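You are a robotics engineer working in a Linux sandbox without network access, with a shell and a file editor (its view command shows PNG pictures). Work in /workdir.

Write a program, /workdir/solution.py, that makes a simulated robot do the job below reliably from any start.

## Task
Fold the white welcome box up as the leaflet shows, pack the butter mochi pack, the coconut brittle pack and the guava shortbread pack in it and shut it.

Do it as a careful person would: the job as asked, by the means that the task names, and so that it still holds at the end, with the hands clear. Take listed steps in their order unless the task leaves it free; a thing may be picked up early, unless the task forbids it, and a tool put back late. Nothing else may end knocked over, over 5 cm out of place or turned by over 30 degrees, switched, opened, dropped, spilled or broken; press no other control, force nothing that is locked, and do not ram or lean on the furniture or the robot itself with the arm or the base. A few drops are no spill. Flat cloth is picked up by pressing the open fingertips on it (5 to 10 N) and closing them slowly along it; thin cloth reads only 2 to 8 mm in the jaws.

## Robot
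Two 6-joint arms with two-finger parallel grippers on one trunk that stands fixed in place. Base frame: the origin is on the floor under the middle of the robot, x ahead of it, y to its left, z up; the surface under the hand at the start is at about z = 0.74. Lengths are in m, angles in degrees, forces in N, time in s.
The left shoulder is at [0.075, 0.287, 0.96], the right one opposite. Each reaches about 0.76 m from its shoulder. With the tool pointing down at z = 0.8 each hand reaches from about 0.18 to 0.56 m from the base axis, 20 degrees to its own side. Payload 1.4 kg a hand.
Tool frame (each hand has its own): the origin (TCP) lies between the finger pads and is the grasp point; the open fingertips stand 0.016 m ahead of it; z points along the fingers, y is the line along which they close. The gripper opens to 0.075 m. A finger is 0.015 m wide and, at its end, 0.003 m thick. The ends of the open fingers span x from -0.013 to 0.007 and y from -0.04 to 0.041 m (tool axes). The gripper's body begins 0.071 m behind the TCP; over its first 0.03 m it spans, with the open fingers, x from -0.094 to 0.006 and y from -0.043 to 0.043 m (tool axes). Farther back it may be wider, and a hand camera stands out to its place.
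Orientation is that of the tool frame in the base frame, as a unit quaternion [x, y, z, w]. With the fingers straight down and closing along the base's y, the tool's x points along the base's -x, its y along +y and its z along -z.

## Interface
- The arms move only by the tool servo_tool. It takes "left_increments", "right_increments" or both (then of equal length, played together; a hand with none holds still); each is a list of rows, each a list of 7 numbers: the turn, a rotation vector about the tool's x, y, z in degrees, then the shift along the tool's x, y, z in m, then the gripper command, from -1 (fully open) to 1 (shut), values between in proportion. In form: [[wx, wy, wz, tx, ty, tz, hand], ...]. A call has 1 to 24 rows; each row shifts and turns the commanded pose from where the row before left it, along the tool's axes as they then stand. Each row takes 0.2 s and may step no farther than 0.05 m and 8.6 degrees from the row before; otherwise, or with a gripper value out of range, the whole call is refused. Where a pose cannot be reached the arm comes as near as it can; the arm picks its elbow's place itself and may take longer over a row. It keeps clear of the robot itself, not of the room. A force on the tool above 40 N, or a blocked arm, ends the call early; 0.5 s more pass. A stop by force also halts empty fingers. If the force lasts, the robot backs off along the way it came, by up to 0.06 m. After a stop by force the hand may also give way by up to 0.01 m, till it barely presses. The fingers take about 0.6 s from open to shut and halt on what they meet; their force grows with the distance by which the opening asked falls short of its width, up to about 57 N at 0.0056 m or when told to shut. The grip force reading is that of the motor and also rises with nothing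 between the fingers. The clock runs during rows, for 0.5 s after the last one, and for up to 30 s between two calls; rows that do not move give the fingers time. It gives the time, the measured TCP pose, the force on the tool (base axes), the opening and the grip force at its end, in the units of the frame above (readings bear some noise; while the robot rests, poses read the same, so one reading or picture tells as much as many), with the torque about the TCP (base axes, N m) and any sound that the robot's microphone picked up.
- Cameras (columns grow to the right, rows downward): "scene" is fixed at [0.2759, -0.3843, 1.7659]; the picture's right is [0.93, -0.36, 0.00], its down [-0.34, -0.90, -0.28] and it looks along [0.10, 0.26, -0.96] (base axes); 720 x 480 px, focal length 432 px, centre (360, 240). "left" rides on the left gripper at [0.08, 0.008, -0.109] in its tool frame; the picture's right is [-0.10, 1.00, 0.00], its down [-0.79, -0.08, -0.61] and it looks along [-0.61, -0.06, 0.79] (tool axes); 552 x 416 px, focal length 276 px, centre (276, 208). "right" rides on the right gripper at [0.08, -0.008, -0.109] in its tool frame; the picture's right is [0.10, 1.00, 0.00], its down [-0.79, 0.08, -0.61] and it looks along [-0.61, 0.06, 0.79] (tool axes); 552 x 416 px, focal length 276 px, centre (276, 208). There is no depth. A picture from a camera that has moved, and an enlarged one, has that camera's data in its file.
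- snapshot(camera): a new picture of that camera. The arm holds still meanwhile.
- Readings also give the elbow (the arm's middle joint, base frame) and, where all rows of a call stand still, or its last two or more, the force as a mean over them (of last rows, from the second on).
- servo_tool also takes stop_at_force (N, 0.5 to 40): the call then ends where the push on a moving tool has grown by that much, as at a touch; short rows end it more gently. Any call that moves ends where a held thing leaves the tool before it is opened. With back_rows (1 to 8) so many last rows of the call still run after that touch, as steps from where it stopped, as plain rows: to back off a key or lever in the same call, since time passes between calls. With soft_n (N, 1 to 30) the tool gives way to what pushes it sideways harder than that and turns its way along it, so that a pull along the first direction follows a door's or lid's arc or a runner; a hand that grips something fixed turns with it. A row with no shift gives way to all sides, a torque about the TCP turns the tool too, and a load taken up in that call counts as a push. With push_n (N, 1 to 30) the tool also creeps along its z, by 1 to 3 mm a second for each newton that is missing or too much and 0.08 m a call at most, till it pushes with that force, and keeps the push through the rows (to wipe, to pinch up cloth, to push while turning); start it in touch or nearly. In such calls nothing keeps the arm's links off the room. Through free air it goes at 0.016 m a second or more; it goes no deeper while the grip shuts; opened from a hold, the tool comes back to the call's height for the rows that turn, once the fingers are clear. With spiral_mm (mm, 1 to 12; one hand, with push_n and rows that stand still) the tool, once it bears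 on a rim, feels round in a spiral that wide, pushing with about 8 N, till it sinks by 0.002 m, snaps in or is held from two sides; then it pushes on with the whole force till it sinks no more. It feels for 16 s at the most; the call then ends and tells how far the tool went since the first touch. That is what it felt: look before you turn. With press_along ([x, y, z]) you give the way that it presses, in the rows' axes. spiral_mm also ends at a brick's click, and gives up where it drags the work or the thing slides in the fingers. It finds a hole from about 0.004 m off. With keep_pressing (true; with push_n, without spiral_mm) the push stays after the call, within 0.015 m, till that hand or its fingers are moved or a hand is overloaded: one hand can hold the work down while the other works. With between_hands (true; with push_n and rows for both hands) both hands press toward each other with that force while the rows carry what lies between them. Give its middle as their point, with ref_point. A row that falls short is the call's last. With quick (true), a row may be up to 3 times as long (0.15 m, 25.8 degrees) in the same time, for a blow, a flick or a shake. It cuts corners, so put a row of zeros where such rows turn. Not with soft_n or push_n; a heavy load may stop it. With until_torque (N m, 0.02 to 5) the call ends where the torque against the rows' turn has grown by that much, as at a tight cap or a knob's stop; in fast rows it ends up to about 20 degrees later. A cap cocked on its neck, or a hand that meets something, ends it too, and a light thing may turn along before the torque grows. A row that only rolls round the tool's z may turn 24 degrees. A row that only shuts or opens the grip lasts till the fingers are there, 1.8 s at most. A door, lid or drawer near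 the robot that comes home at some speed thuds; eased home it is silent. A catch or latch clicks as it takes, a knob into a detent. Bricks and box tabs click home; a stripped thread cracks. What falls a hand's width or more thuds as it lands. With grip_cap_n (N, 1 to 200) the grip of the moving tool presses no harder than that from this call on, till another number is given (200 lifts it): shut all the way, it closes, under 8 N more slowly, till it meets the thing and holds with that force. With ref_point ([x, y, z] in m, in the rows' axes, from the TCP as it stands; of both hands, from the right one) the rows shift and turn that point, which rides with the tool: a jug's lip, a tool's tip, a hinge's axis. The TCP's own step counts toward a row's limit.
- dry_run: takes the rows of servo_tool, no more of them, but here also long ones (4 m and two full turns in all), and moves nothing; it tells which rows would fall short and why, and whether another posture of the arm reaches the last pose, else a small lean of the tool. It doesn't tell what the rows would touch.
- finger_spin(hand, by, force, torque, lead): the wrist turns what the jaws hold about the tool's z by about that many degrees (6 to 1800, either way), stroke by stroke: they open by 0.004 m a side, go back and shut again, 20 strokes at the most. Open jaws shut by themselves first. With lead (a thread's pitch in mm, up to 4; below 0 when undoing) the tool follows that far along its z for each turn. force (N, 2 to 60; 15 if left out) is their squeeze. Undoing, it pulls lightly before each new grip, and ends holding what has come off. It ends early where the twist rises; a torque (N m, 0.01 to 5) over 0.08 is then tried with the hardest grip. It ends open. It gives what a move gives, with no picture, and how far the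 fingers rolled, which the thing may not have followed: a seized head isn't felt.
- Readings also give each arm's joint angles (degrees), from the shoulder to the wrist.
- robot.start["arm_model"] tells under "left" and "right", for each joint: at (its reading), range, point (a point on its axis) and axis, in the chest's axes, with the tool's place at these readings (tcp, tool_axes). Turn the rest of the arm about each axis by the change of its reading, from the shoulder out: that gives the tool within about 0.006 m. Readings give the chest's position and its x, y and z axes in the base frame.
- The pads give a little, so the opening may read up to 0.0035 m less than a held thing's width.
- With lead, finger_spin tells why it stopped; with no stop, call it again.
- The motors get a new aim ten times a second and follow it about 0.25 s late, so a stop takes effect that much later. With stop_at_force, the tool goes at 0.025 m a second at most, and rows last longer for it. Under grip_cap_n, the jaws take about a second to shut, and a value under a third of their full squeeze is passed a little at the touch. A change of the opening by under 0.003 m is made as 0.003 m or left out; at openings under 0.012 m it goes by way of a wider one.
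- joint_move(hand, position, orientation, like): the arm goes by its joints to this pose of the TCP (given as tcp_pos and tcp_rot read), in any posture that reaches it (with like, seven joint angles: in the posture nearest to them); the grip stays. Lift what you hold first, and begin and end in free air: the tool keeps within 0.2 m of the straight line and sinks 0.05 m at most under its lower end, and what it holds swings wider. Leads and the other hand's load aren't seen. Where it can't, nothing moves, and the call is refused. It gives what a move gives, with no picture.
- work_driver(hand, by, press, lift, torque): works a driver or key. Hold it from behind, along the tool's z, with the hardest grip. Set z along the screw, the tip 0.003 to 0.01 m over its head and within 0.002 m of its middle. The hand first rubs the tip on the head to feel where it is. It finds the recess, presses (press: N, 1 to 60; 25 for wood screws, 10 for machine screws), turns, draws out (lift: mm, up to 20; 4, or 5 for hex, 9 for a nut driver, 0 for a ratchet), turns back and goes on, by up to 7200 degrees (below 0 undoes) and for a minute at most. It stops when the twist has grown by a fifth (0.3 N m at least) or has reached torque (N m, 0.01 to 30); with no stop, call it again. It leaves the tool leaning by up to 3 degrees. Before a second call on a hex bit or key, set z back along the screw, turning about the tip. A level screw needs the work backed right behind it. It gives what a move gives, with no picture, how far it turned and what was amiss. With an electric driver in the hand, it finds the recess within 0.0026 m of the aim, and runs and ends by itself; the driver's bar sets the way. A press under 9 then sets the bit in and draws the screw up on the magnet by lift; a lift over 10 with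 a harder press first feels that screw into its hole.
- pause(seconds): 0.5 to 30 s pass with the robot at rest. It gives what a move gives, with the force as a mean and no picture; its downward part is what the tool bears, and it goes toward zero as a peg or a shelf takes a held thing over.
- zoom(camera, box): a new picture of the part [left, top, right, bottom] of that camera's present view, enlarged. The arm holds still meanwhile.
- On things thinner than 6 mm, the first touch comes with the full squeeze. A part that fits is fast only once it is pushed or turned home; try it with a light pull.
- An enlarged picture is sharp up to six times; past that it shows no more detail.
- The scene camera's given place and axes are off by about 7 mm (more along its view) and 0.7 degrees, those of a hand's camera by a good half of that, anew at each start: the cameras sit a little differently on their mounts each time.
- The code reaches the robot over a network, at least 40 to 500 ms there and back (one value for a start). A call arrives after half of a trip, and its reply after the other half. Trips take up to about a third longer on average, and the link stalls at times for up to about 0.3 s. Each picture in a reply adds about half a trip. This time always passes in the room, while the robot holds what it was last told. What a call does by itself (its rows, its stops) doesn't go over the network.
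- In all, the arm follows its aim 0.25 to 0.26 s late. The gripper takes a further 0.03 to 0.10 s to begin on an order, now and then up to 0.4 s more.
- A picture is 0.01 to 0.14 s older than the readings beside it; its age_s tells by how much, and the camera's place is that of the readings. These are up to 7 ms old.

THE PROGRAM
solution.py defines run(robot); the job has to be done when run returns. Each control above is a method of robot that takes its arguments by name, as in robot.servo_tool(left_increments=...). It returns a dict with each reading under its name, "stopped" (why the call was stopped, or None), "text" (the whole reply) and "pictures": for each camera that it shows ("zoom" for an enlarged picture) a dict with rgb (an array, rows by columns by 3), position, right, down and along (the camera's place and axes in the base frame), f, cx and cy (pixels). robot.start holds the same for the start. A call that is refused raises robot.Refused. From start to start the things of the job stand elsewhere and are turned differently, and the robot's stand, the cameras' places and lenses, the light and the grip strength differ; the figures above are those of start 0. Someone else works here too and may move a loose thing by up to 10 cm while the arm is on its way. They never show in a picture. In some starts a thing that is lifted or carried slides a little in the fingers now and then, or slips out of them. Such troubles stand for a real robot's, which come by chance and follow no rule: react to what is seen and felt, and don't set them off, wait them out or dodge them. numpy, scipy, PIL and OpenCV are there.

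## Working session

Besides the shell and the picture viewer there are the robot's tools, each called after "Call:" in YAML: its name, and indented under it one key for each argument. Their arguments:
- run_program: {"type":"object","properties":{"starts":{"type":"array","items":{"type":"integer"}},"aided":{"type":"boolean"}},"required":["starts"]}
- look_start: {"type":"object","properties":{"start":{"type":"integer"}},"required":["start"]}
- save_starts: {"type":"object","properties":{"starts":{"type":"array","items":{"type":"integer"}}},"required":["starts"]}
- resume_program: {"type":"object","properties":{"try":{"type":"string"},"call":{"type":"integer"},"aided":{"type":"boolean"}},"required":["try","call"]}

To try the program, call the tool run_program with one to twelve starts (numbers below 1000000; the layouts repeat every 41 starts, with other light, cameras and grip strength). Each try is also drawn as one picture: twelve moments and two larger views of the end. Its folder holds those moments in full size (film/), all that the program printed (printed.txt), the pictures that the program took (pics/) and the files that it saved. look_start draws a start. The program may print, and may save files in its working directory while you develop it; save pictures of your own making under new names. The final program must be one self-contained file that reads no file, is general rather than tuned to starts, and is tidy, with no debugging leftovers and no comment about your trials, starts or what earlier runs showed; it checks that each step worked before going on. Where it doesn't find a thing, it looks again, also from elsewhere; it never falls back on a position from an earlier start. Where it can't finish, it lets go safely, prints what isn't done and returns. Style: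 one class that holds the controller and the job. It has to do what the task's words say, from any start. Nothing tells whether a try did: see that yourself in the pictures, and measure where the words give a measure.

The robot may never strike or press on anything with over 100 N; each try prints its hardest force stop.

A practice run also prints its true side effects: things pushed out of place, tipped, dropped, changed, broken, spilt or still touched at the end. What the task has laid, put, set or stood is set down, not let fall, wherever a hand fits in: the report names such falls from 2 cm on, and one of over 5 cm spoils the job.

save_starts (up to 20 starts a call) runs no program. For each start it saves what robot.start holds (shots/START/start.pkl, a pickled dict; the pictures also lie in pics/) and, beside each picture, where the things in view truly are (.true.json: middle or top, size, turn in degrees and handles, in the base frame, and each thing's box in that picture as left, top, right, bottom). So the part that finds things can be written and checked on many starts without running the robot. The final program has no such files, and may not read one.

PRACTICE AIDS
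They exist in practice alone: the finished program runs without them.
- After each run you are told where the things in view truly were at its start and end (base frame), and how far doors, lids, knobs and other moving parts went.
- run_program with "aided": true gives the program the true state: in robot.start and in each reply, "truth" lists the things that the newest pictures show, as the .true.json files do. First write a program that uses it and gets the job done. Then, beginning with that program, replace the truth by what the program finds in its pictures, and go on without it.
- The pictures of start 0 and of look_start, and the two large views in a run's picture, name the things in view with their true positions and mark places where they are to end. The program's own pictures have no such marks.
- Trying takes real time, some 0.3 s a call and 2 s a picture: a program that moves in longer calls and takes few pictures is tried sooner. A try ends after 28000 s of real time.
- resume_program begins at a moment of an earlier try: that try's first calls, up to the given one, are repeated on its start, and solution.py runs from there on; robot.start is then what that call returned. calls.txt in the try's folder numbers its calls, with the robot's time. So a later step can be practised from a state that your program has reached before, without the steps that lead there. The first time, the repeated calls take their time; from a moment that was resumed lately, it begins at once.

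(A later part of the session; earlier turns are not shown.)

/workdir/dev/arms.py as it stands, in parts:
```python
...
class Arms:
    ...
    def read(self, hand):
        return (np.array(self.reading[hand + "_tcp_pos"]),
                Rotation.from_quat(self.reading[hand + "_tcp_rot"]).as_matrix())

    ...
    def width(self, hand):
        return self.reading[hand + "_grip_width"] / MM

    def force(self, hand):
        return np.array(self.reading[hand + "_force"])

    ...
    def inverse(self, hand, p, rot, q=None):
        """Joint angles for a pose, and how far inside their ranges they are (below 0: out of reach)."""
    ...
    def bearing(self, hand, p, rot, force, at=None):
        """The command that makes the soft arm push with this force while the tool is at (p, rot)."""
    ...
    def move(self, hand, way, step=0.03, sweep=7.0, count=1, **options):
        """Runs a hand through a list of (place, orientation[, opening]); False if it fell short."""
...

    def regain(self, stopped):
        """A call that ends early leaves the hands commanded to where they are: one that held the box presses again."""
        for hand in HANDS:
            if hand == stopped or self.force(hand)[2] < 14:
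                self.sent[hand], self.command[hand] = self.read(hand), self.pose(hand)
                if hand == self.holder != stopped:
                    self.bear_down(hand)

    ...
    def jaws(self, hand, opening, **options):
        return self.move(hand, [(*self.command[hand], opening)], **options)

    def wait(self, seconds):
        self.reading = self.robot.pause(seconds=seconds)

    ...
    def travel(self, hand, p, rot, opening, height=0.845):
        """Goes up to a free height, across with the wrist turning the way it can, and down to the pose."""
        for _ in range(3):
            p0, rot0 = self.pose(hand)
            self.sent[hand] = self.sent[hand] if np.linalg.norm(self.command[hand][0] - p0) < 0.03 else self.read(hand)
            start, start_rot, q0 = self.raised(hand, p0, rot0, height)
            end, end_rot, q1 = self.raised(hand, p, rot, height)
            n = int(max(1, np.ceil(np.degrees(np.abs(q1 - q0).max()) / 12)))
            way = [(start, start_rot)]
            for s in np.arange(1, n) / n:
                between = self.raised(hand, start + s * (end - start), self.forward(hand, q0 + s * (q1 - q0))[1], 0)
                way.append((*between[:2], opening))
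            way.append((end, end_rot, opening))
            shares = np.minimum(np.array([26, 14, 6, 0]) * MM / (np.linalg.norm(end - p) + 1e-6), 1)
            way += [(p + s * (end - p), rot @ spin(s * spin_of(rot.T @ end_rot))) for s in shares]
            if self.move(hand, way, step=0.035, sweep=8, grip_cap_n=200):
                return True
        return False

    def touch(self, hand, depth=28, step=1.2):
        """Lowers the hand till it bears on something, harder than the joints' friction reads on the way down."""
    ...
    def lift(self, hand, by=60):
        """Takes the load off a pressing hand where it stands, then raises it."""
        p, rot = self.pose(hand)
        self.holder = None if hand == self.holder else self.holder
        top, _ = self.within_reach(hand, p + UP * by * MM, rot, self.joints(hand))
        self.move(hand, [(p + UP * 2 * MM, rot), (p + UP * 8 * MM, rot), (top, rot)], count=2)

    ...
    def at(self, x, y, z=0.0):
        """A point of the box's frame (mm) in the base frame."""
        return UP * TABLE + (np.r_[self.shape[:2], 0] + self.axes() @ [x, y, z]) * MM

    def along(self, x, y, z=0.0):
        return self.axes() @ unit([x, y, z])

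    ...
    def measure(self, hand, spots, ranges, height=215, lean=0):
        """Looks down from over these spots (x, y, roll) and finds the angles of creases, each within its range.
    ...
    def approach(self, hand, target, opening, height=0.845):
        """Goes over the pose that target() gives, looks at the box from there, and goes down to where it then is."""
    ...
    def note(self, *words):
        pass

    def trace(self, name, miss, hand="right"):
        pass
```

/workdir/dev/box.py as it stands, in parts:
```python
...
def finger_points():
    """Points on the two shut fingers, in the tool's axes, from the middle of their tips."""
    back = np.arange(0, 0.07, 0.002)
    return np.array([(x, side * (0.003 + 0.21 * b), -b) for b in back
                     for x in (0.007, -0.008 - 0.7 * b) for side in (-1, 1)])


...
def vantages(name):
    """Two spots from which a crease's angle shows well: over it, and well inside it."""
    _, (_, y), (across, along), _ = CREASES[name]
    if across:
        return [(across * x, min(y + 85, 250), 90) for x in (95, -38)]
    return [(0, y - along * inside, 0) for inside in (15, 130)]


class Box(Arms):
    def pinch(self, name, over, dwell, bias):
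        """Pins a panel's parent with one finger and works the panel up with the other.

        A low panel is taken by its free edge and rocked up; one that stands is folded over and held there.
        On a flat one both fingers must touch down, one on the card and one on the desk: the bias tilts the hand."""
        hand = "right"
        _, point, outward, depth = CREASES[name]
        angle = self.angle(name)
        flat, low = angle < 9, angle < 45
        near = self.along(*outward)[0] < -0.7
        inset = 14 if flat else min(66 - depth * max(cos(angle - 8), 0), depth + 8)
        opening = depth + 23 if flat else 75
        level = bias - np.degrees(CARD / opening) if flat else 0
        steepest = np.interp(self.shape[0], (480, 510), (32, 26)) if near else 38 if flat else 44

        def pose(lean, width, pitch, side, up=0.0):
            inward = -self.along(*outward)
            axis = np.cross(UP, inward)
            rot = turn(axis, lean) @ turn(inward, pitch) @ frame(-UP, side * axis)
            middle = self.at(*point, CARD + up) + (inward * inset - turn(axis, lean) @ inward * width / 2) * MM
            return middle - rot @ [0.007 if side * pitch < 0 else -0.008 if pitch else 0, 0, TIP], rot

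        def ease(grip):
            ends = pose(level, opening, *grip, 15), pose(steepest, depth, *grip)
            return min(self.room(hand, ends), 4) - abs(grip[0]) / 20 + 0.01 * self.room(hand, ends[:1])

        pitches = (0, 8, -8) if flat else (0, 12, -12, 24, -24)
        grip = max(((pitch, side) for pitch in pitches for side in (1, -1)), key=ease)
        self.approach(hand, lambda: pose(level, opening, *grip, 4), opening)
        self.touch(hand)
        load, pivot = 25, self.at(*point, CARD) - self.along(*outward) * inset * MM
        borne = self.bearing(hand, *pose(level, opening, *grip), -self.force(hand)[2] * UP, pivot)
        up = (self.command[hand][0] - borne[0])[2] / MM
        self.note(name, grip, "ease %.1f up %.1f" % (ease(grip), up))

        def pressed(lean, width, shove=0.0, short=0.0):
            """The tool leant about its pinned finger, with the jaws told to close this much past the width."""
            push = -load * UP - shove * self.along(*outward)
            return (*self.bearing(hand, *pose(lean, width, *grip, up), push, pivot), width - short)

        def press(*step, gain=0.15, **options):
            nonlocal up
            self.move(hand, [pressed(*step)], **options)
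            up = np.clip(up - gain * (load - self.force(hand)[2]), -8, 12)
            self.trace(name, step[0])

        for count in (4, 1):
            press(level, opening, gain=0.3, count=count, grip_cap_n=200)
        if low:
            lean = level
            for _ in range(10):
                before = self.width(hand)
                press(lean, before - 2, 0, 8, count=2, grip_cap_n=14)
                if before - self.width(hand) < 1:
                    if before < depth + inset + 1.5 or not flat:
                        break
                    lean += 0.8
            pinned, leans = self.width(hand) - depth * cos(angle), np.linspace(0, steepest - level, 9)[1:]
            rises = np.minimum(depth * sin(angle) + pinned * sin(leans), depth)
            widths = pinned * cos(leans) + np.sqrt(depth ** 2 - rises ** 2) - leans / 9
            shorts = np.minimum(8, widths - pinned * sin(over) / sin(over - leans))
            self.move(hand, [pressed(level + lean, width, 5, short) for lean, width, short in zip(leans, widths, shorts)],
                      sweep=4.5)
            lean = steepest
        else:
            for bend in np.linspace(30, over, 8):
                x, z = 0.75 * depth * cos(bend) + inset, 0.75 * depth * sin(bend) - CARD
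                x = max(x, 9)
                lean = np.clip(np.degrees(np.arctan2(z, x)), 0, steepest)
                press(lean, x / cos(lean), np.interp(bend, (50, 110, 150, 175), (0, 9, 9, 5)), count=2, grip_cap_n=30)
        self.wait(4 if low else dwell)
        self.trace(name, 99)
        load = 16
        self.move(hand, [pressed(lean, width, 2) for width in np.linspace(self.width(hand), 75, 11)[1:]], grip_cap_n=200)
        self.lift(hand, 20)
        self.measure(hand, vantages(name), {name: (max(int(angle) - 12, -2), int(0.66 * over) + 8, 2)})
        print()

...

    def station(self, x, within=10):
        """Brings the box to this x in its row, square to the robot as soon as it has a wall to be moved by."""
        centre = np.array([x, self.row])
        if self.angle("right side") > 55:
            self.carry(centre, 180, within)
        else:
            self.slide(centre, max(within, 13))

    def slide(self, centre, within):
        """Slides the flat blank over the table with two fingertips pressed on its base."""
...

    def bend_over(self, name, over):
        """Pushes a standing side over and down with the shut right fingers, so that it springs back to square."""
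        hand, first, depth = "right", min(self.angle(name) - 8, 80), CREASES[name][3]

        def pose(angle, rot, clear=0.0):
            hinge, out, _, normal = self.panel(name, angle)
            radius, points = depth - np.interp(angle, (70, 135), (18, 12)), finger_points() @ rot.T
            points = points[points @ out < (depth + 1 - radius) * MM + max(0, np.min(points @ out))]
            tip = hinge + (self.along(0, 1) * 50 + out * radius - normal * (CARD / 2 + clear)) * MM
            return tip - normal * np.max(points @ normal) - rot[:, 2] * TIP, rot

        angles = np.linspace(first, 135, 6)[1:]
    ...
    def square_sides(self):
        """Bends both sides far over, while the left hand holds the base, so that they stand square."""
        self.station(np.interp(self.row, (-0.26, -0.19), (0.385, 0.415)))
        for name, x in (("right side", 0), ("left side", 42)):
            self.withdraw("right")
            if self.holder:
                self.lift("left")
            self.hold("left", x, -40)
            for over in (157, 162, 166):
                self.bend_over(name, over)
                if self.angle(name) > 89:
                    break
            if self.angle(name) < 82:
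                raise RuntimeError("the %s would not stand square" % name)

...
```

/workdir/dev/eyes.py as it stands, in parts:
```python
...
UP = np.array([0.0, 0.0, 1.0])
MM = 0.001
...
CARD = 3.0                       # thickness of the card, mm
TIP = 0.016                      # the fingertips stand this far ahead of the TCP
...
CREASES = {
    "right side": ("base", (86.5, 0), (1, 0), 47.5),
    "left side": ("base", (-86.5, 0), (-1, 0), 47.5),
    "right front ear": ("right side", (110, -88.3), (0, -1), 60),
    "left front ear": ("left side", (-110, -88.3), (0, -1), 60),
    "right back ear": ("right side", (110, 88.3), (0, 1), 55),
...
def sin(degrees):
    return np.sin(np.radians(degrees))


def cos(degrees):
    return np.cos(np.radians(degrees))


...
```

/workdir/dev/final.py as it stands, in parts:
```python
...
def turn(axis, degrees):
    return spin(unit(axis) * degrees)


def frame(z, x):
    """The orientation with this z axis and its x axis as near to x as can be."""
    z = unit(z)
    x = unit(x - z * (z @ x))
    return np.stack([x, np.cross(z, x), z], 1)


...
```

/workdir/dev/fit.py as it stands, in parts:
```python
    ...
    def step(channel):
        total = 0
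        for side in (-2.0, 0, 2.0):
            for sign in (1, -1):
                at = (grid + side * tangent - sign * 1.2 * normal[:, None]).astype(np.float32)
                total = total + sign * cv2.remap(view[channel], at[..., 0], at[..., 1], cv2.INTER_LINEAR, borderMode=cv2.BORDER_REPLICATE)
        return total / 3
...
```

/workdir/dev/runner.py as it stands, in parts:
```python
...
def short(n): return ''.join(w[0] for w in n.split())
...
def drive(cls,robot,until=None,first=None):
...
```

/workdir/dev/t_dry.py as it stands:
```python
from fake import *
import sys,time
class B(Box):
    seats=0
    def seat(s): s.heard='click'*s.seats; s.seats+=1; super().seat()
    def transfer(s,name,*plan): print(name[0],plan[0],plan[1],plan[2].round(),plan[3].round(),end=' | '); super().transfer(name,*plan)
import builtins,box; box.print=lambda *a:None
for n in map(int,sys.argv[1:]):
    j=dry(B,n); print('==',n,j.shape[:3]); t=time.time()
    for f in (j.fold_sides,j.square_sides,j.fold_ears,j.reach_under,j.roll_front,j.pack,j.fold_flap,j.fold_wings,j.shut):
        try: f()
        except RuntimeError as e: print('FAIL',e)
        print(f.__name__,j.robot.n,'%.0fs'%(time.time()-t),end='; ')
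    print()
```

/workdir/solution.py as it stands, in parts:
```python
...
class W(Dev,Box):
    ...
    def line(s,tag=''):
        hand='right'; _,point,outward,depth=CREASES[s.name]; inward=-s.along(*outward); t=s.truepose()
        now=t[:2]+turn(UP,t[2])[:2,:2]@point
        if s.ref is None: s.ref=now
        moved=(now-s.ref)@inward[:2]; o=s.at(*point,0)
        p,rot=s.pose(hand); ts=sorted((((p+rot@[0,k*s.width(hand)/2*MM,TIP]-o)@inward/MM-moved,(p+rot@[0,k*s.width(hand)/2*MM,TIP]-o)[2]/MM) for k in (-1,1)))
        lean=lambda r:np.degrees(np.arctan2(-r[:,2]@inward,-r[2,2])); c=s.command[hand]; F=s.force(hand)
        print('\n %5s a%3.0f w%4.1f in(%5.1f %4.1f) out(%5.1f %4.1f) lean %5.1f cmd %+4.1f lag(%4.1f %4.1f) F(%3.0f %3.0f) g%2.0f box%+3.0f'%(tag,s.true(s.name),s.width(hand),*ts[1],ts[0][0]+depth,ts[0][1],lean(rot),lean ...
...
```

```bash
cd /workdir/runs; awk '/^##/{n++} n==1||n==2||n==3||n==5' 113_start36/log.txt | sed 's/ L[rl][0-9]*([-0-9,]*);//g' | cut -c1-150
```

```text
## right side -0.8 [ 423.9 -145.7  187.6] 
   air a  0 w71.1 in( 13.9  6.7) out( -9.6  3.1) lean  -2.9 cmd -0.4 lag( 5.3  0.4) F( -1   3) g 0 box +0   T3,3,3,6,11; 
 touch a  0 w71.1 in( 13.5  3.7) out(-10.0  0.3) lean  -2.7 cmd -0.5 lag( 5.8 -1.6) F( -1  11) g 0 box +0   right side (0, -1) ease 4.5 up 5.9; 
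       a  0 w70.3 in(  5.0  0.4) out(-17.7 -2.2) lean  -2.1 cmd +6.1 lag(-26.3 -6.2) F(  8  26) g 0 box +0
       a  0 w70.3 in(  5.1  0.4) out(-17.6 -2.2) lean  -2.1 cmd +6.1 lag(-26.4 -6.0) F(  7  26) g 0 box +0
       a  0 w59.8 in( -0.8 -0.3) out(-13.1 -1.9) lean  -1.5 cmd +5.3 lag(-22.2 -5.5) F(  4  23) g 0 box -2
       a  0 w52.2 in( -0.6 -0.4) out( -5.3 -1.5) lean  -1.2 cmd +4.7 lag(-18.3 -6.0) F( -2  24) g 0 box -3
       a  1 w51.4 in( -0.5 -0.1) out( -4.4 -0.7) lean  -0.7 cmd +3.9 lag(-13.9 -6.6) F( -4  24) g14 box -3
  lean a  6 w51.1 in(  4.9  1.4) out(  1.4  3.8) lean   2.6 cmd -1.1 lag( 9.8 -4.9) F( -6  20) g12 box -3
  lean a 10 w50.8 in(  5.6  1.7) out(  2.7  7.9) lean   6.9 cmd -2.5 lag(16.4 -5.9) F( -7  15) g11 box -3
  lean a 15 w50.8 in(  6.2  1.5) out(  3.9 11.4) lean  11.3 cmd -4.1 lag(23.4 -7.2) F( -9  14) g10 box -3
  lean a  7 w47.3 in(  3.0  1.9) out(  5.0 14.6) lean  15.6 cmd -5.5 lag(29.3 -9.6) F( -3  13) g 0 box +0
  lean a  3 w39.9 in(  3.9  1.6) out( 13.8 14.9) lean  19.5 cmd -6.6 lag(33.2 -11.0) F( -9  10) g 0 box -1
  lean a  3 w39.9 in(  4.7  0.9) out( 15.5 16.6) lean  23.1 cmd -7.4 lag(36.4 -13.8) F( -8  12) g 0 box +2
  lean a  3 w39.5 in(  4.9  0.7) out( 17.1 18.4) lean  26.6 cmd -7.9 lag(39.4 -17.7) F( -9  13) g 0 box +5
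  lean a  3 w39.5 in(  5.9  0.4) out( 19.4 20.6) lean  30.7 cmd -9.0 lag(42.0 -22.5) F( -9  14) g 0 box +7
       a  3 w74.5 in(  5.1  1.7) out(-10.9 40.8) lean  31.6 cmd -4.6 lag(22.0 -12.7) F(  4   9) g 0 box +7<6,0,-2> M rs=3-1;

## right side 0.2 [ 431.8 -146.8  186.5] 
   air a  3 w71.1 in( 14.7  6.5) out( -8.9  4.3) lean  -1.8 cmd -0.5 lag( 5.0 -0.2) F( -1   2) g 0 box +0   T2,3,2,6,6,10; 
 touch a  3 w70.7 in( 13.6  2.8) out( -9.5  0.6) lean  -1.8 cmd -0.5 lag( 5.8 -2.5) F( -4  10) g 0 box +0   right side (0, -1) ease 4.5 up 3.5; 
       a  3 w70.3 in(  5.0 -0.9) out(-17.7 -2.9) lean  -1.6 cmd +6.2 lag(-24.7 -7.0) F(  6  25) g 0 box +0
       a  3 w70.3 in(  4.7 -1.3) out(-18.0 -3.3) lean  -1.6 cmd +6.2 lag(-24.4 -6.5) F(  8  27) g 0 box +0
       a  3 w61.2 in(  2.8 -1.2) out(-10.9 -2.5) lean  -1.2 cmd +5.7 lag(-22.6 -6.4) F( -1  25) g 0 box -3
       a  3 w55.6 in(  2.9 -1.0) out( -5.2 -2.1) lean  -1.1 cmd +5.3 lag(-18.5 -6.7) F( -4  26) g14 box -4
       a  4 w55.6 in(  3.3 -0.7) out( -4.8 -1.0) lean  -0.4 cmd +4.4 lag(-15.1 -7.3) F( -3  25) g13 box -4
  lean a 10 w55.3 in(  8.7  1.2) out(  1.0  4.1) lean   3.0 cmd -0.7 lag( 7.5 -6.3) F( -6  20) g13 box -4
  lean a 12 w55.3 in(  9.2  1.0) out(  1.8  7.8) lean   7.1 cmd -2.0 lag(14.3 -6.8) F( -7  18) g12 box -4
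  lean a 18 w54.9 in(  9.7  1.3) out(  3.4 12.2) lean  11.5 cmd -3.7 lag(21.0 -8.8) F( -7  18) g10 box -4
  lean a 22 w53.2 in(  9.1  1.0) out(  5.4 15.5) lean  15.7 cmd -5.2 lag(28.0 -10.8) F( -5  16) g 9 box -4
  lean a  7 w45.5 in(  6.5  1.1) out( 11.1 16.3) lean  19.6 cmd -6.3 lag(32.1 -12.6) F( -7  13) g 0 box -2
  lean a  7 w44.1 in(  7.4  1.0) out( 14.5 18.7) lean  23.6 cmd -7.5 lag(37.1 -15.9) F(  1  12) g 0 box -2
  lean a  7 w44.1 in(  7.3  0.6) out( 15.6 20.6) lean  27.0 cmd -8.1 lag(40.5 -19.6) F( -9  14) g 0 box +1
  lean a  7 w40.3 in(  7.8  0.2) out( 20.7 20.9) lean  30.9 cmd -9.0 lag(43.9 -23.2) F( -9  13) g 0 box +1
       a  7 w74.5 in(  6.7  1.5) out( -8.7 41.5) lean  32.4 cmd -5.3 lag(24.8 -14.5) F(  4   8) g 0 box +2 M rs=7-1;
   T1,2,2,1,2,2,2,4,5,6,9; <10,19,-2>
## right lid wing -0.8 [ 439.5 -125.6  184.5] 
   air a  0 w61.9 in( 13.4  7.7) out( -9.0  4.3) lean  -3.2 cmd -0.4 lag( 4.4  0.9) F( -0   2) g 0 box +0   T2,3,3,1,2,2,6,8; 
 touch a  0 w61.9 in( 13.1  1.1) out( -9.4 -2.0) lean  -2.9 cmd -0.6 lag( 4.8 -1.1) F( -3   8) g 0 box +0   right lid wing (0, 1) ease 4.5 up 3.6; 
       a  0 w61.2 in(  4.2 -3.3) out(-17.5 -6.0) lean  -2.5 cmd +6.8 lag(-28.6 -7.4) F(  8  27) g 0 box +0
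       a  0 w61.2 in(  4.2 -3.2) out(-17.5 -6.1) lean  -2.7 cmd +7.0 lag(-28.7 -6.7) F(  9  28) g 0 box +0
       a  0 w50.8 in( -4.4 -3.5) out(-15.8 -5.0) lean  -1.6 cmd +5.8 lag(-23.1 -6.4) F(  5  26) g 0 box +0
       a  0 w42.3 in( -4.6 -3.3) out( -7.5 -4.3) lean  -1.3 cmd +5.1 lag(-19.2 -6.5) F( -2  24) g 0 box -1
       a  1 w41.6 in( -4.0 -3.4) out( -6.2 -3.8) lean  -0.4 cmd +3.9 lag(-14.4 -6.7) F( -3  27) g14 box -1
  lean a  6 w41.6 in(  1.3 -1.3) out( -0.9  0.7) lean   2.8 cmd -1.1 lag( 9.9 -4.4) F( -6  17) g13 box -1
  lean a 11 w41.3 in(  1.8 -1.1) out(  0.3  4.2) lean   7.4 cmd -2.8 lag(16.9 -5.2) F( -7  16) g13 box -1
  lean a 15 w41.3 in(  2.9 -1.2) out(  1.9  7.1) lean  11.6 cmd -4.2 lag(23.5 -6.4) F( -8  14) g11 box -1
  lean a  2 w32.2 in( -0.4 -1.1) out(  7.9  7.3) lean  15.1 cmd -4.9 lag(26.2 -7.3) F( -7  12) g 0 box +3
  lean a  2 w31.8 in(  0.2 -1.1) out(  9.6  9.4) lean  19.2 cmd -6.1 lag(32.7 -9.9) F( -8  11) g 0 box +3
  lean a  2 w31.8 in(  2.3 -1.1) out( 12.4 11.4) lean  23.2 cmd -7.2 lag(36.7 -13.4) F(-10   9) g 0 box +4
  lean a  2 w28.3 in(  2.4 -1.6) out( 16.6 11.2) lean  26.9 cmd -7.9 lag(39.5 -16.4) F(-10  10) g 0 box +6
  lean a  2 w28.3 in(  4.0 -1.8) out( 19.2 12.9) lean  31.2 cmd -9.3 lag(42.5 -21.1) F(-11  11) g 0 box +7
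       a  2 w74.2 in(  2.8 -0.4) out(-20.7 38.9) lean  32.0 cmd -4.6 lag(23.0 -11.3) F(  4   7) g 0 box +7<2,0,0> M rlw=2+0;

## left lid wing -0.8 [ 431.8 -125.   183.5]  >>295 the right forearm leant on something, up to 4 N

   air a  0 w61.9 in( 21.3 -1.7) out( -0.9 -7.4) lean  -5.3 cmd +1.7 lag(-7.7  9.6) F(  9   4) g 0 box +0   T4,4,5,8,7,10,10; 
 touch a  0 w61.9 in( 21.0 -2.9) out( -1.3 -8.7) lean  -5.4 cmd +1.8 lag(-7.3  3.6) F(  9  10) g 0 box +0   left lid wing (0, 1) ease 3.5 up 8.9; 
       a  0 w61.6 in( 23.7 -8.1) out(  1.9 -14.6) lean  -6.1 cmd +0.7 lag(-0.4 -8.7) F(  4  26) g 0 box +0
       a  0 w61.6 in( 23.7 -8.0) out(  1.9 -14.6) lean  -6.1 cmd +0.7 lag(-0.4 -8.4) F(  3  26) g 0 box +0
       a  0 w52.2 in( 15.2 -9.7) out(  2.5 -14.0) lean  -4.7 cmd -0.8 lag( 5.5 -7.2) F( -2  24) g 0 box +0
       a  1 w51.1 in( 16.7 -9.9) out(  5.1 -13.4) lean  -4.0 cmd -2.0 lag(10.2 -7.1) F( -6  24) g12 box +0
       a  1 w51.1 in( 17.1 -9.9) out(  5.5 -13.3) lean  -3.9 cmd -2.1 lag(10.6 -7.2) F( -0  24) g12 box +0
  lean a  8 w50.8 in( 22.1 -12.9) out( 10.7 -12.4) lean   0.6 cmd -8.4 lag(39.5 -8.3) F(-11  26) g11 box +0
  lean a 15 w50.4 in( 23.9 -13.4) out( 13.1 -8.8) lean   5.2 cmd -9.9 lag(48.4 -10.6) F( -9  24) g 9 box +0
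  lean a 22 w50.0 in( 25.9 -14.0) out( 16.1 -4.9) lean  10.5 cmd -12.0 lag(56.5 -14.2) F(-10  24) g15 box +0
  lean a 28 w49.3 in( 26.9 -14.1) out( 18.7 -1.3) lean  15.1 cmd -13.3 lag(64.7 -19.0) F(-10  27) g12 box +0
  lean a 35 w47.9 in( 27.0 -14.2) out( 21.6  2.7) lean  20.7 cmd -15.6 lag(72.5 -25.2) F( -9  28) g12 box +0
  lean a 41 w45.8 in( 26.2 -14.0) out( 24.5  6.2) lean  26.2 cmd -17.5 lag(79.5 -32.1) F( -9  26) g10 box +0
  lean a 46 w43.7 in( 24.0 -13.0) out( 26.2 10.0) lean  31.8 cmd -19.5 lag(85.5 -40.3) F(-10  22) g 9 box +1
  lean a 51 w42.0 in( 23.2 -12.5) out( 28.9 12.6) lean  36.7 cmd -20.6 lag(88.7 -48.1) F(-11  20) g 9 box +2
       a 26 w73.8 in( 18.4 -5.3) out( -1.2 39.0) lean  36.9 cmd -11.3 lag(47.0 -29.3) F( -2  15) g 0 box +2<-4,0,-1> M llw=26-2;

== wing [324] t522 [0.452, -0.119] -176.0  llw=26 rlw=8 rs=7
```

```bash
cd /workdir/runs; f(){ sed 's/ L[rl][0-9]*([-0-9,]*);//g' | cut -c1-100; }; awk '/^##/{n++} n==1||n==3||n==5' 113_start32/log.txt | f; awk '/^##/{n++} n==1||n==3' 113_start20/log.txt | f; cat ../dev/exp_slip.py | head -50
```

```text
## right side -0.8 [ 415.8 -236.4  170.9] 
   air a  0 w71.1 in( 15.5  6.3) out( -8.0  2.8) lean  -2.8 cmd -0.4 lag( 3.0 -0.4) F( -0   2) g 0 b
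 touch a  0 w71.1 in( 14.5  2.1) out( -9.0 -1.2) lean  -2.7 cmd -0.6 lag( 3.9 -2.3) F( -2  11) g 0 b
       a  0 w70.5 in(  8.5  0.6) out(-14.5 -2.2) lean  -2.2 cmd +4.2 lag(-18.0 -5.8) F(  4  21) g 0 
       a  0 w70.5 in(  8.5  0.3) out(-14.5 -2.5) lean  -2.2 cmd +4.2 lag(-18.0 -6.8) F(  5  25) g 0 
       a  0 w60.9 in(  0.9 -1.0) out(-12.5 -2.6) lean  -1.5 cmd +3.4 lag(-13.0 -6.2) F(  1  22) g 2 
       a  0 w52.8 in(  1.5 -0.8) out( -3.8 -2.3) lean  -1.6 cmd +3.2 lag(-10.5 -6.7) F( -4  23) g 0 
       a  1 w51.6 in(  1.8 -1.3) out( -2.3 -2.0) lean  -0.8 cmd +2.1 lag(-6.1 -6.8) F( -3  28) g10 b
       a  1 w51.6 in(  2.8 -0.9) out( -1.3 -1.7) lean  -0.8 cmd +2.0 lag(-6.4 -6.7) F( -5  27) g 9 b
  lean a  6 w49.9 in(  4.7  1.0) out(  2.4  3.8) lean   3.3 cmd -3.1 lag(15.6 -7.0) F( -3  17) g 9 b
  lean a 11 w48.4 in(  4.0  1.0) out(  3.5  7.3) lean   7.6 cmd -4.5 lag(22.5 -8.1) F( -5  18) g 9 b
  lean a  0 w40.9 in(  2.3  1.1) out(  9.7  9.1) lean  11.3 cmd -5.3 lag(26.6 -9.1) F( -3  15) g 0 b
  lean a  0 w40.9 in(  2.3  0.9) out( 10.5 12.1) lean  15.8 cmd -6.9 lag(33.5 -11.5) F( -9  15) g 0 
  lean a  0 w40.9 in(  2.1  0.6) out( 11.0 14.3) lean  19.6 cmd -7.8 lag(39.5 -14.3) F( -7  16) g 0 
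  lean a  0 w40.6 in(  2.4  0.8) out( 12.7 17.2) lean  23.9 cmd -9.1 lag(45.4 -18.5) F( -9  17) g 0 
  lean a  0 w40.6 in(  4.1  0.6) out( 15.8 19.7) lean  28.1 cmd -10.3 lag(49.3 -23.0) F( -9  14) g 0
  lean a  0 w36.8 in(  4.4  0.9) out( 20.6 20.2) lean  31.7 cmd -10.8 lag(48.5 -27.6) F( -0  14) g 0
       a  0 w74.2 in(  3.3  1.4) out(-11.3 41.9) lean  33.1 cmd -6.7 lag(28.8 -18.5) F(  4  12) g 0 

## right lid wing -0.8 [ 450.2 -207.7  173.2] 
   air a  0 w62.6 in( 14.5  5.7) out( -8.7  2.6) lean  -2.8 cmd -0.7 lag( 2.2 -0.9) F(  0   3) g 0 b
 touch a  0 w62.6 in( 13.5  1.3) out( -9.6 -1.7) lean  -2.7 cmd -0.8 lag( 3.2 -3.7) F(  1  11) g 0 b
       a  0 w62.1 in(  6.5 -0.8) out(-16.1 -3.4) lean  -2.4 cmd +5.0 lag(-21.5 -8.0) F(  5  24) g 0 
       a  0 w62.1 in(  6.6 -0.5) out(-16.0 -3.3) lean  -2.5 cmd +5.0 lag(-21.6 -8.4) F(  7  21) g 0 
       a  0 w52.8 in( -0.6 -1.7) out(-13.9 -3.5) lean  -1.9 cmd +4.3 lag(-17.5 -8.8) F(  5  25) g 1 
       a  0 w44.9 in(  0.9 -1.2) out( -4.6 -2.7) lean  -1.9 cmd +3.9 lag(-15.7 -9.3) F( -3  23) g 1 
       a  2 w44.4 in(  0.9 -2.2) out( -4.1 -2.9) lean  -0.8 cmd +2.6 lag(-10.7 -8.9) F( -4  27) g14 
  lean a  7 w44.4 in(  5.2 -0.3) out(  0.3  2.2) lean   3.2 cmd -3.0 lag(13.1 -8.2) F( -8  25) g14 b
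  lean a 12 w44.1 in(  5.6 -0.4) out(  1.2  5.0) lean   7.0 cmd -3.9 lag(20.2 -8.9) F( -8  21) g12 b
  lean a 16 w43.8 in(  6.0 -0.1) out(  2.4  8.5) lean  11.4 cmd -5.4 lag(27.2 -11.1) F( -8  21) g11 
  lean a  3 w35.1 in(  6.1 -0.1) out( 11.7  9.1) lean  15.3 cmd -6.5 lag(30.2 -12.5) F( -7  18) g 0 
  lean a  3 w35.1 in(  7.0 -0.2) out( 13.3 11.5) lean  19.4 cmd -7.7 lag(36.4 -15.7) F( -9  18) g 0 
  lean a  3 w31.3 in(  7.3 -0.3) out( 18.0 12.0) lean  23.2 cmd -8.6 lag(40.9 -18.8) F( -7  15) g 0 
  lean a  3 w31.0 in(  7.7 -0.0) out( 19.7 14.3) lean  27.6 cmd -10.0 lag(46.4 -23.8) F(-11  15) g 0
  lean a  3 w31.0 in(  8.6 -0.3) out( 21.6 15.9) lean  31.5 cmd -10.9 lag(49.7 -28.9) F(-10  13) g 0
       a  3 w74.2 in(  7.8  1.1) out(-14.9 41.6) lean  33.1 cmd -6.6 lag(27.9 -19.4) F(  4  10) g 0 

## left lid wing -0.8 [ 403.6 -207.5  177.1] 
   air a  0 w62.6 in( 14.5  6.9) out( -8.6  2.8) lean  -3.8 cmd +0.2 lag(-2.4 -2.1) F( -0   2) g 0 b
 touch a  0 w62.6 in( 14.0  0.0) out( -9.1 -4.1) lean  -3.8 cmd +0.2 lag(-1.9 -6.1) F( -1   9) g 0 b
       a  0 w62.3 in( 14.8 -3.6) out( -8.0 -7.0) lean  -3.1 cmd +0.1 lag(-2.5 -16.5) F(  4  23) g 0 
       a  0 w62.3 in( 14.9 -3.8) out( -7.9 -7.2) lean  -3.1 cmd +0.1 lag(-2.6 -16.9) F(  7  25) g 0 
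       a  0 w53.6 in( 14.5 -4.2) out(  0.4 -7.4) lean  -3.4 cmd +0.3 lag(-4.1 -16.5) F( -3  24) g 2 
       a  1 w53.4 in( 15.6 -4.4) out(  1.6 -6.9) lean  -2.7 cmd -0.7 lag( 0.7 -16.4) F( -6  22) g15 
  lean a  8 w53.1 in( 19.9 -4.6) out(  6.2 -3.2) lean   1.5 cmd -6.0 lag(25.8 -18.1) F( -3  25) g14 
  lean a 15 w52.8 in( 20.6 -5.0) out(  7.5  0.7) lean   6.3 cmd -7.4 lag(34.1 -19.1) F( -7  26) g11 
  lean a 22 w52.2 in( 22.0 -6.6) out( 10.2  3.7) lean  11.3 cmd -9.0 lag(40.9 -20.2) F( -5  26) g 9 
  lean a  7 w40.9 in( 22.2 -7.3) out( 22.3  3.8) lean  15.8 cmd -10.0 lag(42.9 -21.2) F( -3  26) g 0
  lean a  7 w40.6 in( 22.4 -7.5) out( 23.8  6.8) lean  20.6 cmd -11.0 lag(49.3 -24.8) F( -3  26) g 0
  lean a  7 w40.6 in( 23.2 -7.9) out( 26.1  9.9) lean  26.0 cmd -12.6 lag(53.9 -29.2) F( -3  25) g 0
  lean a  7 w36.2 in( 22.5 -6.3) out( 30.9 12.4) lean  31.1 cmd -13.7 lag(56.6 -34.7) F( -3  24) g 0
  lean a  7 w36.0 in( 21.7 -4.7) out( 32.3 16.9) lean  36.8 cmd -15.0 lag(59.5 -41.5) F( -3  22) g 0
       a  7 w73.7 in( 17.8 -1.0) out( -0.7 44.6) lean  38.2 cmd -9.3 lag(33.9 -29.9) F( -1  17) g 0 

== wing [291] t444 [0.413, -0.197] 179.0  llw=7 rlw=6 rs=7
## right side -0.8 [ 456.6 -163.8  177. ] 
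   air a  0 w71.0 in( 13.6  7.3) out( -9.8  3.7) lean  -2.9 cmd -0.3 lag( 0.4 -1.2) F( -0   3) g 0 b
 touch a  0 w70.8 in( 13.6  2.9) out( -9.6 -0.6) lean  -2.9 cmd -0.4 lag( 0.3 -2.8) F( -1  11) g 0 b
       a  0 w70.3 in(  7.5  0.3) out(-15.3 -2.2) lean  -2.0 cmd +4.4 lag(-18.9 -7.6) F(  6  20) g 0 
       a  0 w70.3 in(  7.5 -0.0) out(-15.3 -2.5) lean  -2.0 cmd +4.4 lag(-18.9 -8.7) F(  5  24) g 0 
       a  0 w61.9 in(  4.8 -1.0) out( -9.6 -2.5) lean  -1.4 cmd +3.7 lag(-17.0 -8.6) F( -2  24) g 4 
       a  0 w54.5 in(  6.4 -0.6) out( -0.6 -2.2) lean  -1.7 cmd +3.7 lag(-14.8 -9.0) F( -3  24) g 4 
       a  1 w54.0 in(  6.7 -0.7) out(  0.3 -1.6) lean  -0.9 cmd +2.7 lag(-10.6 -9.5) F( -5  26) g15 
  lean a  6 w54.0 in(  9.6  0.5) out(  3.1  3.3) lean   2.9 cmd -2.3 lag(12.1 -9.1) F( -9  24) g14 b
  lean a 11 w53.8 in( 10.1  0.7) out(  4.2  7.2) lean   6.9 cmd -3.5 lag(18.4 -10.4) F( -8  21) g13 
  lean a 16 w53.3 in( 10.4  0.9) out(  5.7 11.6) lean  11.6 cmd -5.2 lag(24.8 -12.8) F(-10  20) g11 
  lean a 22 w53.0 in( 11.1  0.9) out(  7.6 15.3) lean  15.8 cmd -6.5 lag(30.8 -15.6) F( -9  19) g 9 
  lean a 26 w51.6 in(  9.3  1.2) out(  8.4 19.1) lean  20.2 cmd -8.1 lag(37.5 -19.4) F( -6  18) g 9 
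  lean a  9 w41.3 in(  7.5  1.0) out( 17.3 17.9) lean  24.1 cmd -9.0 lag(39.7 -21.3) F(-10  15) g 0 
  lean a  9 w41.3 in(  8.0  0.9) out( 19.1 20.3) lean  28.1 cmd -10.0 lag(44.9 -26.0) F(-10  16) g 0
  lean a  9 w41.3 in(  8.3  1.0) out( 21.0 23.2) lean  32.6 cmd -11.4 lag(49.4 -31.6) F( -8  15) g 0
       a  9 w73.9 in(  7.5  2.3) out( -6.9 42.6) lean  33.1 cmd -6.5 lag(26.5 -20.8) F(  5   9) g 0 

## right lid wing -0.8 [ 457.4 -129.1  179.1] 
   air a  0 w61.9 in( 14.2  6.7) out( -8.2  2.9) lean  -3.5 cmd -0.0 lag( 0.4 -0.2) F( -0   2) g 0 b
 touch a  0 w61.9 in( 13.1  3.1) out( -9.3 -0.4) lean  -3.2 cmd -0.3 lag( 1.5 -2.7) F( -2  11) g 0 b
       a  0 w61.4 in(  6.4  0.6) out(-15.5 -2.1) lean  -2.5 cmd +5.2 lag(-23.2 -7.3) F(  7  20) g 0 
       a  0 w61.4 in(  6.3  0.3) out(-15.7 -2.4) lean  -2.5 cmd +5.2 lag(-23.1 -8.6) F(  6  24) g 0 
       a  0 w53.3 in( -0.3 -1.1) out(-14.1 -2.6) lean  -1.6 cmd +4.2 lag(-18.5 -8.0) F( -2  24) g 5 
       a  0 w44.9 in(  0.8 -1.0) out( -4.7 -2.4) lean  -1.8 cmd +4.0 lag(-18.2 -8.2) F( -2  25) g 4 
       a  1 w44.6 in(  1.1 -1.5) out( -4.1 -2.3) lean  -0.9 cmd +2.8 lag(-12.9 -7.9) F( -4  27) g15 
  lean a  6 w44.4 in(  5.6  0.8) out(  0.7  2.8) lean   2.6 cmd -2.5 lag(12.7 -7.6) F( -3  21) g14 b
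  lean a 11 w44.2 in(  6.1  0.9) out(  1.6  6.1) lean   6.8 cmd -4.0 lag(20.0 -8.7) F( -8  21) g13 b
  lean a 17 w43.9 in(  6.4  0.9) out(  2.7  9.5) lean  11.3 cmd -5.7 lag(27.3 -10.9) F( -9  20) g12 
  lean a 22 w43.7 in(  6.8  0.8) out(  4.1 12.6) lean  15.6 cmd -7.2 lag(34.3 -13.7) F( -9  20) g10 
  lean a 26 w42.0 in(  5.8  1.1) out(  5.9 15.6) lean  20.3 cmd -9.0 lag(41.3 -17.5) F( -8  18) g10 
  lean a  8 w34.3 in( -1.0  1.2) out(  7.2 15.3) lean  24.4 cmd -10.2 lag(46.1 -20.5) F(-10  15) g 0
  lean a  8 w32.2 in(  0.8  1.1) out( 11.9 16.4) lean  28.4 cmd -11.3 lag(49.2 -25.0) F( -0  14) g 0
  lean a  8 w31.9 in(  1.3  0.8) out( 13.7 17.8) lean  32.2 cmd -12.0 lag(52.6 -30.1) F(-11  15) g 0
       a  8 w74.4 in( -1.7  2.1) out(-24.6 42.8) lean  33.2 cmd -6.9 lag(28.2 -19.6) F(  3  10) g 0 

import sys; sys.path.insert(0,'/workdir/dev')
from box import *; from runner import *
class W(Dev,Box):
    verbose=False
    def trial(self,name,bias=0,cap=14,load=25,shove=5,pitch=0,inset=14,gap=9,count=1,pre=0):
        hand='right'; _,point,outward,depth=CREASES[name]; opening=min(75,depth+inset+gap); level=bias-np.degrees(CARD/opening)
        self.robot.snapshot(camera='scene'); t=self.truepose(); self.shape[:3]=t+self.off
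        def pose(lean,width,pitch,side,up=0.0):
            inward=-self.along(*outward); axis=np.cross(UP,inward)
            rot=turn(axis,lean)@turn(inward,pitch)@frame(-UP,side*axis)
            middle=self.at(*point,CARD+up)+(inward*inset-turn(axis,lean)@inward*width/2)*MM
            return middle-rot@[0.007 if side*pitch<0 else -0.008 if pitch else 0,0,TIP],rot
        if self.side is None:
            self.side=max((1,-1),key=lambda s:self.room(hand,[pose(level,opening,0,s,15),pose(32,depth,0,s)]))
            self.approach(hand,lambda:pose(level,opening,pitch,self.side,4),opening); self.off=self.shape[:3]-self.truepose(); self.off[2]=wrap(self.off[2])
        else: self.follow(hand,[(*pose(level,opening,pitch,self.side,u),opening) for u in (20,12,4)])
        grip=pitch,self.side
        self.touch(hand)
        pivot=self.at(*point,CARD)-self.along(*outward)*inset*MM
        borne=self.bearing(hand,*pose(level,opening,*grip),-self.force(hand)[2]*UP,pivot); up=(self.command[hand][0]-borne[0])[2]/MM
        def pressed(lean,width,shove=0.0,short=0.0):
            return (*self.bearing(hand,*pose(lean,width,*grip,up),-load*UP-shove*self.along(*outward),pivot),width-short)
        def press(*step,gain=0.15,**o):
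            nonlocal up
            self.move(hand,[pressed(*step)],**o); up=np.clip(up-gain*(load-self.force(hand)[2]),-8,12)
        for c in (4,1): press(level,opening,gain=0.3,count=c,grip_cap_n=200)
        def tilt():
            r=self.pose(hand)[1]; return np.degrees(np.arcsin(-r[:,2]@-self.along(*outward)))
        out=['t%.1f'%tilt()]; ws=[]
        for _ in range(4):
            before=self.width(hand); press(level,before-2,pre,8,count=2,grip_cap_n=cap)
            if before-self.width(hand)<1: break
        out.append('p%.0f t%.1f a%.1f F%.0f |'%(self.width(hand)-depth,tilt(),self.true(name),self.force(hand)[2]))
        pinned=self.width(hand)-depth; leans=np.array([4.5,9]); rises=pinned*sin(leans); widths=pinned*cos(leans)+np.sqrt(depth**2-rises**2)-leans/9
        self.move(hand,[pressed(level+l,w,shove,8) for l,w in zip(leans,widths)],sweep=4.8,count=count)
        out.append('a%.1f p%.0f t%.1f F%.0f'%(self.true(name),self.width(hand)-depth,tilt(),self.force(hand)[2]))
        self.move(hand,[pressed(level+9,opening)],count=2,grip_cap_n=200); self.lift(hand,20)
        print('\n#',short(name),dict(bias=bias,cap=cap,load=load,shove=shove,pitch=pitch,count=count,pre=pre),*out,'drag',(self.truepose()-t).round(),'rest %.1f'%self.true(name))
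    def place(s): s.row=np.clip(-0.08,s.shape[1]*MM+0.0,s.shape[1]*MM+0.04)
    def wing(s):
        for name,x in (('left lid wing',0.41),('right lid wing',0.44)):
            s.side=None; s.off=0
            for k,o in enumerate(TRIALS):
                if k%6==0:
                    s.lift('right',60); s.look('right'); s.slide(np.array([x,s.row]),18); s.side=None
                s.trial(name,**o)
    def steps(s): return [s.find_blank,s.calibrate,s.place,s.wing]
TRIALS=[dict(bias=b) for b in (1.5,0.75,0,-0.75,-1.5,-2.25)]+[dict(bias=b,cap=7) for b in (1,0,-1)]+[dict(bias=b,load=32) for b in (0,-1,-2)]+[dict(bias=b,pitch=8) for b in (0,-1)]+[dict(bias=b,shove=10,pre=8) for b in (0,-1)]+[dict(bias=0,count=3),dict(bias=0,shove=0)]
```

```bash
cd /workdir/dev; cp arms.py arms_v9.py; cp box.py box_v9.py; python - <<'E'
b=open('box.py').read()
i=b.index('    def pinch(self'); k=b.index('    def station(self')
new='''    def pinch(self, name, over, dwell, bias):
        """Pins a panel's parent with one finger and works the panel up with the other.

        A low panel is taken by its free edge and rocked up; one that stands is folded over and held there.
        On a flat one both fingers must touch down, one on the card and one on the desk: the bias tilts the hand.
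        Gives how much nearer to the crease than it was set down the pinning finger came as the jaws closed."""
        hand = "right"
        _, point, outward, depth = CREASES[name]
        angle = self.angle(name)
        flat, low = angle < 9, angle < 45
        inset = 19 if flat else min(66 - depth * max(cos(angle - 8), 0), depth + 8)
        opening = min(75, depth + 28) if flat else 75
        level = bias - np.degrees(CARD / opening) if flat else 0
        slid = lost = 0.0

        def pose(lean, width, pitch, side, up=0.0):
            inward = -self.along(*outward)
            axis = np.cross(UP, inward)
            rot = turn(axis, lean) @ turn(inward, pitch) @ frame(-UP, side * axis)
            middle = self.at(*point, CARD + up) + (inward * (inset + slid) - turn(axis, lean) @ inward * width / 2) * MM
            return middle - rot @ [0.007 if side * pitch < 0 else -0.008 if pitch else 0, 0, TIP], rot

        def scope(grip):
            """A grip's merit, and the steepest lean that the arm reaches with it."""
            q, spare = self.inverse(hand, *pose(level, opening, *grip, 15))
            for lean in range(38 if flat else 44, 19, -3):
                if self.inverse(hand, *pose(lean, depth, *grip), q)[1] > 6:
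                    break
            return lean - abs(grip[0]) * (0.8 if flat else 0.2) + 5 * min(spare, 4) + spare / 50, lean, grip

        pitches = (0, 8, -8, 16, -16) if flat else (0, 12, -12, 24, -24)
        _, steepest, grip = max(map(scope, itertools.product(pitches, (1, -1))))
        self.approach(hand, lambda: pose(level, opening, *grip, 4), opening)
        self.touch(hand)
        load, inward = 25, -self.along(*outward)
        pivot = self.at(*point, CARD) + inward * inset * MM
        borne = self.bearing(hand, *pose(level, opening, *grip), -self.force(hand)[2] * UP, pivot)
        up = (self.command[hand][0] - borne[0])[2] / MM
        self.note(name, grip, "ease %d up %.1f" % (steepest, up))

        def pressed(lean, width, shove=0.0, short=0.0):
            """The tool leant about its pinned finger, with the jaws told to close this much past the width."""
            push = shove * inward - load * UP
            return (*self.bearing(hand, *pose(lean, width, *grip, up), push, pivot + inward * slid * MM), width - short)

        def press(*step, gain=0.15, **options):
            """Makes a step and trims the load; gives the pinned fingertip's place along the inward line."""
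            nonlocal up
            self.move(hand, [pressed(*step)], **options)
            up = np.clip(up - gain * (load - self.force(hand)[2]), -10, 14)
            self.trace(name, step[0])
            return self.pose(hand)[0] @ inward / MM + self.width(hand) / 2

        for count in (4, 1):
            first = press(level, opening, gain=0.3, count=count, grip_cap_n=200)
        if low:
            lean = level
            for _ in range(10):
                before = self.width(hand)
                last = press(lean, before - 2, 0, 8, count=2, grip_cap_n=14)
                if before - self.width(hand) < 1:
                    if before < depth + inset + 2.5 or not flat:
                        break
                    lean += 0.8
            pinned, leans = self.width(hand) - depth * cos(angle), np.linspace(0, steepest - level, 9)[1:]
            slid, lost = last - first, inset - pinned
            self.note("slid %.0f lost %.0f" % (slid, lost))
            rises = np.minimum(depth * sin(angle) + pinned * sin(leans), depth)
            widths = pinned * cos(leans) + np.sqrt(depth ** 2 - rises ** 2) - leans / 9
            shorts = np.minimum(8, widths - pinned * sin(over) / sin(over - leans))
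            way = [pressed(level + lean, width, 5, short) for lean, width, short in zip(leans, widths, shorts)]
            if pinned > -10 and self.move(hand, way[:1], sweep=4.5):
                self.move(hand, way[1:], sweep=4.5, grip_cap_n=self.cap)
                lean = steepest
        else:
            for bend in np.linspace(30, over, 8):
                x, z = 0.75 * depth * cos(bend) + inset, 0.75 * depth * sin(bend) - CARD
                x = max(x, 9)
                lean = np.clip(np.degrees(np.arctan2(z, x)), 0, steepest)
                press(lean, x / cos(lean), np.interp(bend, (50, 110, 150, 175), (0, 9, 9, 5)), count=2, grip_cap_n=30)
        self.wait(4 if low else dwell)
        self.trace(name, 99)
        load = 16
        self.move(hand, [pressed(lean, width, 2) for width in np.linspace(self.width(hand), 75, 11)[1:]], grip_cap_n=200)
        self.lift(hand, 20)
        self.measure(hand, vantages(name), {name: (max(int(angle) - 12, -2), int(0.66 * over) + 8, 2)})
        print()
        return lost

    cap = 20

    def crease(self, name, x, over, dwell, rest):
        """With the box at this x, folds a panel up from the desk and bends it over, so that it stays standing.

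        A pinning finger that slides bears too little of the load; jaws that close on nothing were tilted too far."""
        bias = -0.5
        for _ in range(20):
            flat = self.angle(name) < 9
            self.station(x, 12 if flat else 25)
            lost = self.pinch(name, over, dwell, bias)
            if self.angle(name) > rest:
                return
            rest -= self.angle(name) > rest - 5
            bias += flat * (-1.3 if lost > 30 else np.clip((lost - 5) / 8, -0.6, 1))
        raise RuntimeError("the %s would not fold up" % name)

'''
b=b[:i]+new+b[k:]
b=b.replace('''    def bend_over(self, name, over):
        """Pushes a standing side over and down with the shut right fingers, so that it springs back to square."""
        hand, first, depth = "right", min(self.angle(name) - 8, 80), CREASES[name][3]
''','''    def bend_over(self, name, over, lower):
        """Pushes a standing side over and down with the shut right fingers, so that it springs back to square."""
        hand, first, depth = "right", min(self.angle(name) - 8, 80), CREASES[name][3]
''')
b=b.replace("radius, points = depth - np.interp(angle, (70, 135), (18, 12)), finger_points() @ rot.T","radius, points = depth - np.interp(angle, (70, 135), (18, 12 + lower)), finger_points() @ rot.T")
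b=b.replace('''            for over in (157, 162, 166):
                self.bend_over(name, over)
                if self.angle(name) > 89:
                    break
''','''            over, lower = 157, 0
            for _ in range(4):
                self.bend_over(name, over, lower)
                if self.angle(name) > 89:
                    break
                slipped = self.angle(name) < 81
                over, lower = min(over + 5 * (not slipped), 166), min(lower + 5 * slipped, 10)
''')
open('box.py','w').write(b)
a=open('arms.py').read()
a=a.replace('''            if self.move(hand, way, step=0.035, sweep=8, grip_cap_n=200):
                return True
''','''            if self.move(hand, way, step=0.035, sweep=8, grip_cap_n=200):
                self.tare(hand)
                return True
''')
a=a.replace('''    def regain(self, stopped):''','''    def tare(self, hand):
        """Reckons further rows from where the hand now rests, so that its droop drops out of them."""
        self.sent[hand], self.command[hand] = self.read(hand), self.pose(hand)

    def regain(self, stopped):''')
a=a.replace('''                self.sent[hand], self.command[hand] = self.read(hand), self.pose(hand)
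                if hand == self.holder != stopped:''','''                self.tare(hand)
                if hand == self.holder != stopped:''')
open('arms.py','w').write(a)
b=open('box.py').read()
b=b.replace('''            self.sent[hand], self.command[hand] = self.read(hand), self.pose(hand)
            self.jaws(hand, self.width(hand) + 10''','''            self.tare(hand)
            self.jaws(hand, self.width(hand) + 10''')
open('box.py','w').write(b)
E
grep -n "self.command\[" box.py
cat > exp_near2.py <<'E'
import sys; sys.path.insert(0,'/workdir/dev')
from box import *; from runner import *
class W(Dev,Box):
    def wing(s):
        y0=s.shape[1]*MM; k=int(abs(s.robot.start['chest position'][0])*1e4+s.robot.start['pictures']['left']['f']*10)
        for n,(name,x,dy) in enumerate((('right lid wing',max(0.445,s.inboard-0.01),1),('left lid wing',0.41,1),('lid flap',0.41,1),('right side',s.inboard,0),('left side',0.40,0))):
            s.row=min(np.clip(-0.08,y0+0.05,y0+0.12),y0+0.02) if dy else y0
            s.cap=(14,21)[(k+n)%2]; bias=-0.5
            for _ in range(3):
                s.slide(np.array([x,s.row]),13); print('\n#',short(name),'cap',s.cap,'bias %.1f'%bias,end=' ')
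                lost=s.pinch(name,135,3,bias)
                if s.angle(name)>=9: break
                bias+=-1.3 if lost>30 else np.clip((lost-5)/8,-0.6,1)
            if name=='right lid wing':
                for _ in range(4):
                    if not 9<=s.angle(name)<90: break
                    s.slide(np.array([x,s.row]),25); print('\n#+',short(name),'cap',s.cap,end=' '); s.pinch(name,164,3,bias)
    def steps(s): return [s.get_bearings,s.wing]
def run(robot): drive(W,robot)
E
cp exp_near2.py ../solution.py; for n in 12; do timeout 500 python t_dry.py $n 2>&1 | tail -4 | cut -c1-200; done
```

```text
73:        up = (self.command[hand][0] - borne[0])[2] / MM
566:        self.move(hand, [(*self.command[hand], 0)], count=8, grip_cap_n=5)
611:                self.find(hand, name, self.command[hand][1])
676:            p, rot = self.command[hand]
== 12 [ 466. -237.  180.]
fold_sides 199 11s; square_sides 259 13s; fold_ears 338 18s; reach_under 359 19s; roll_front 486 24s; b right [0, 0, 0] [315.  -6. 237.] [ 425. -212.  180.] | c left [12, 0, 0] [523.  90. 172.] [380. 
```

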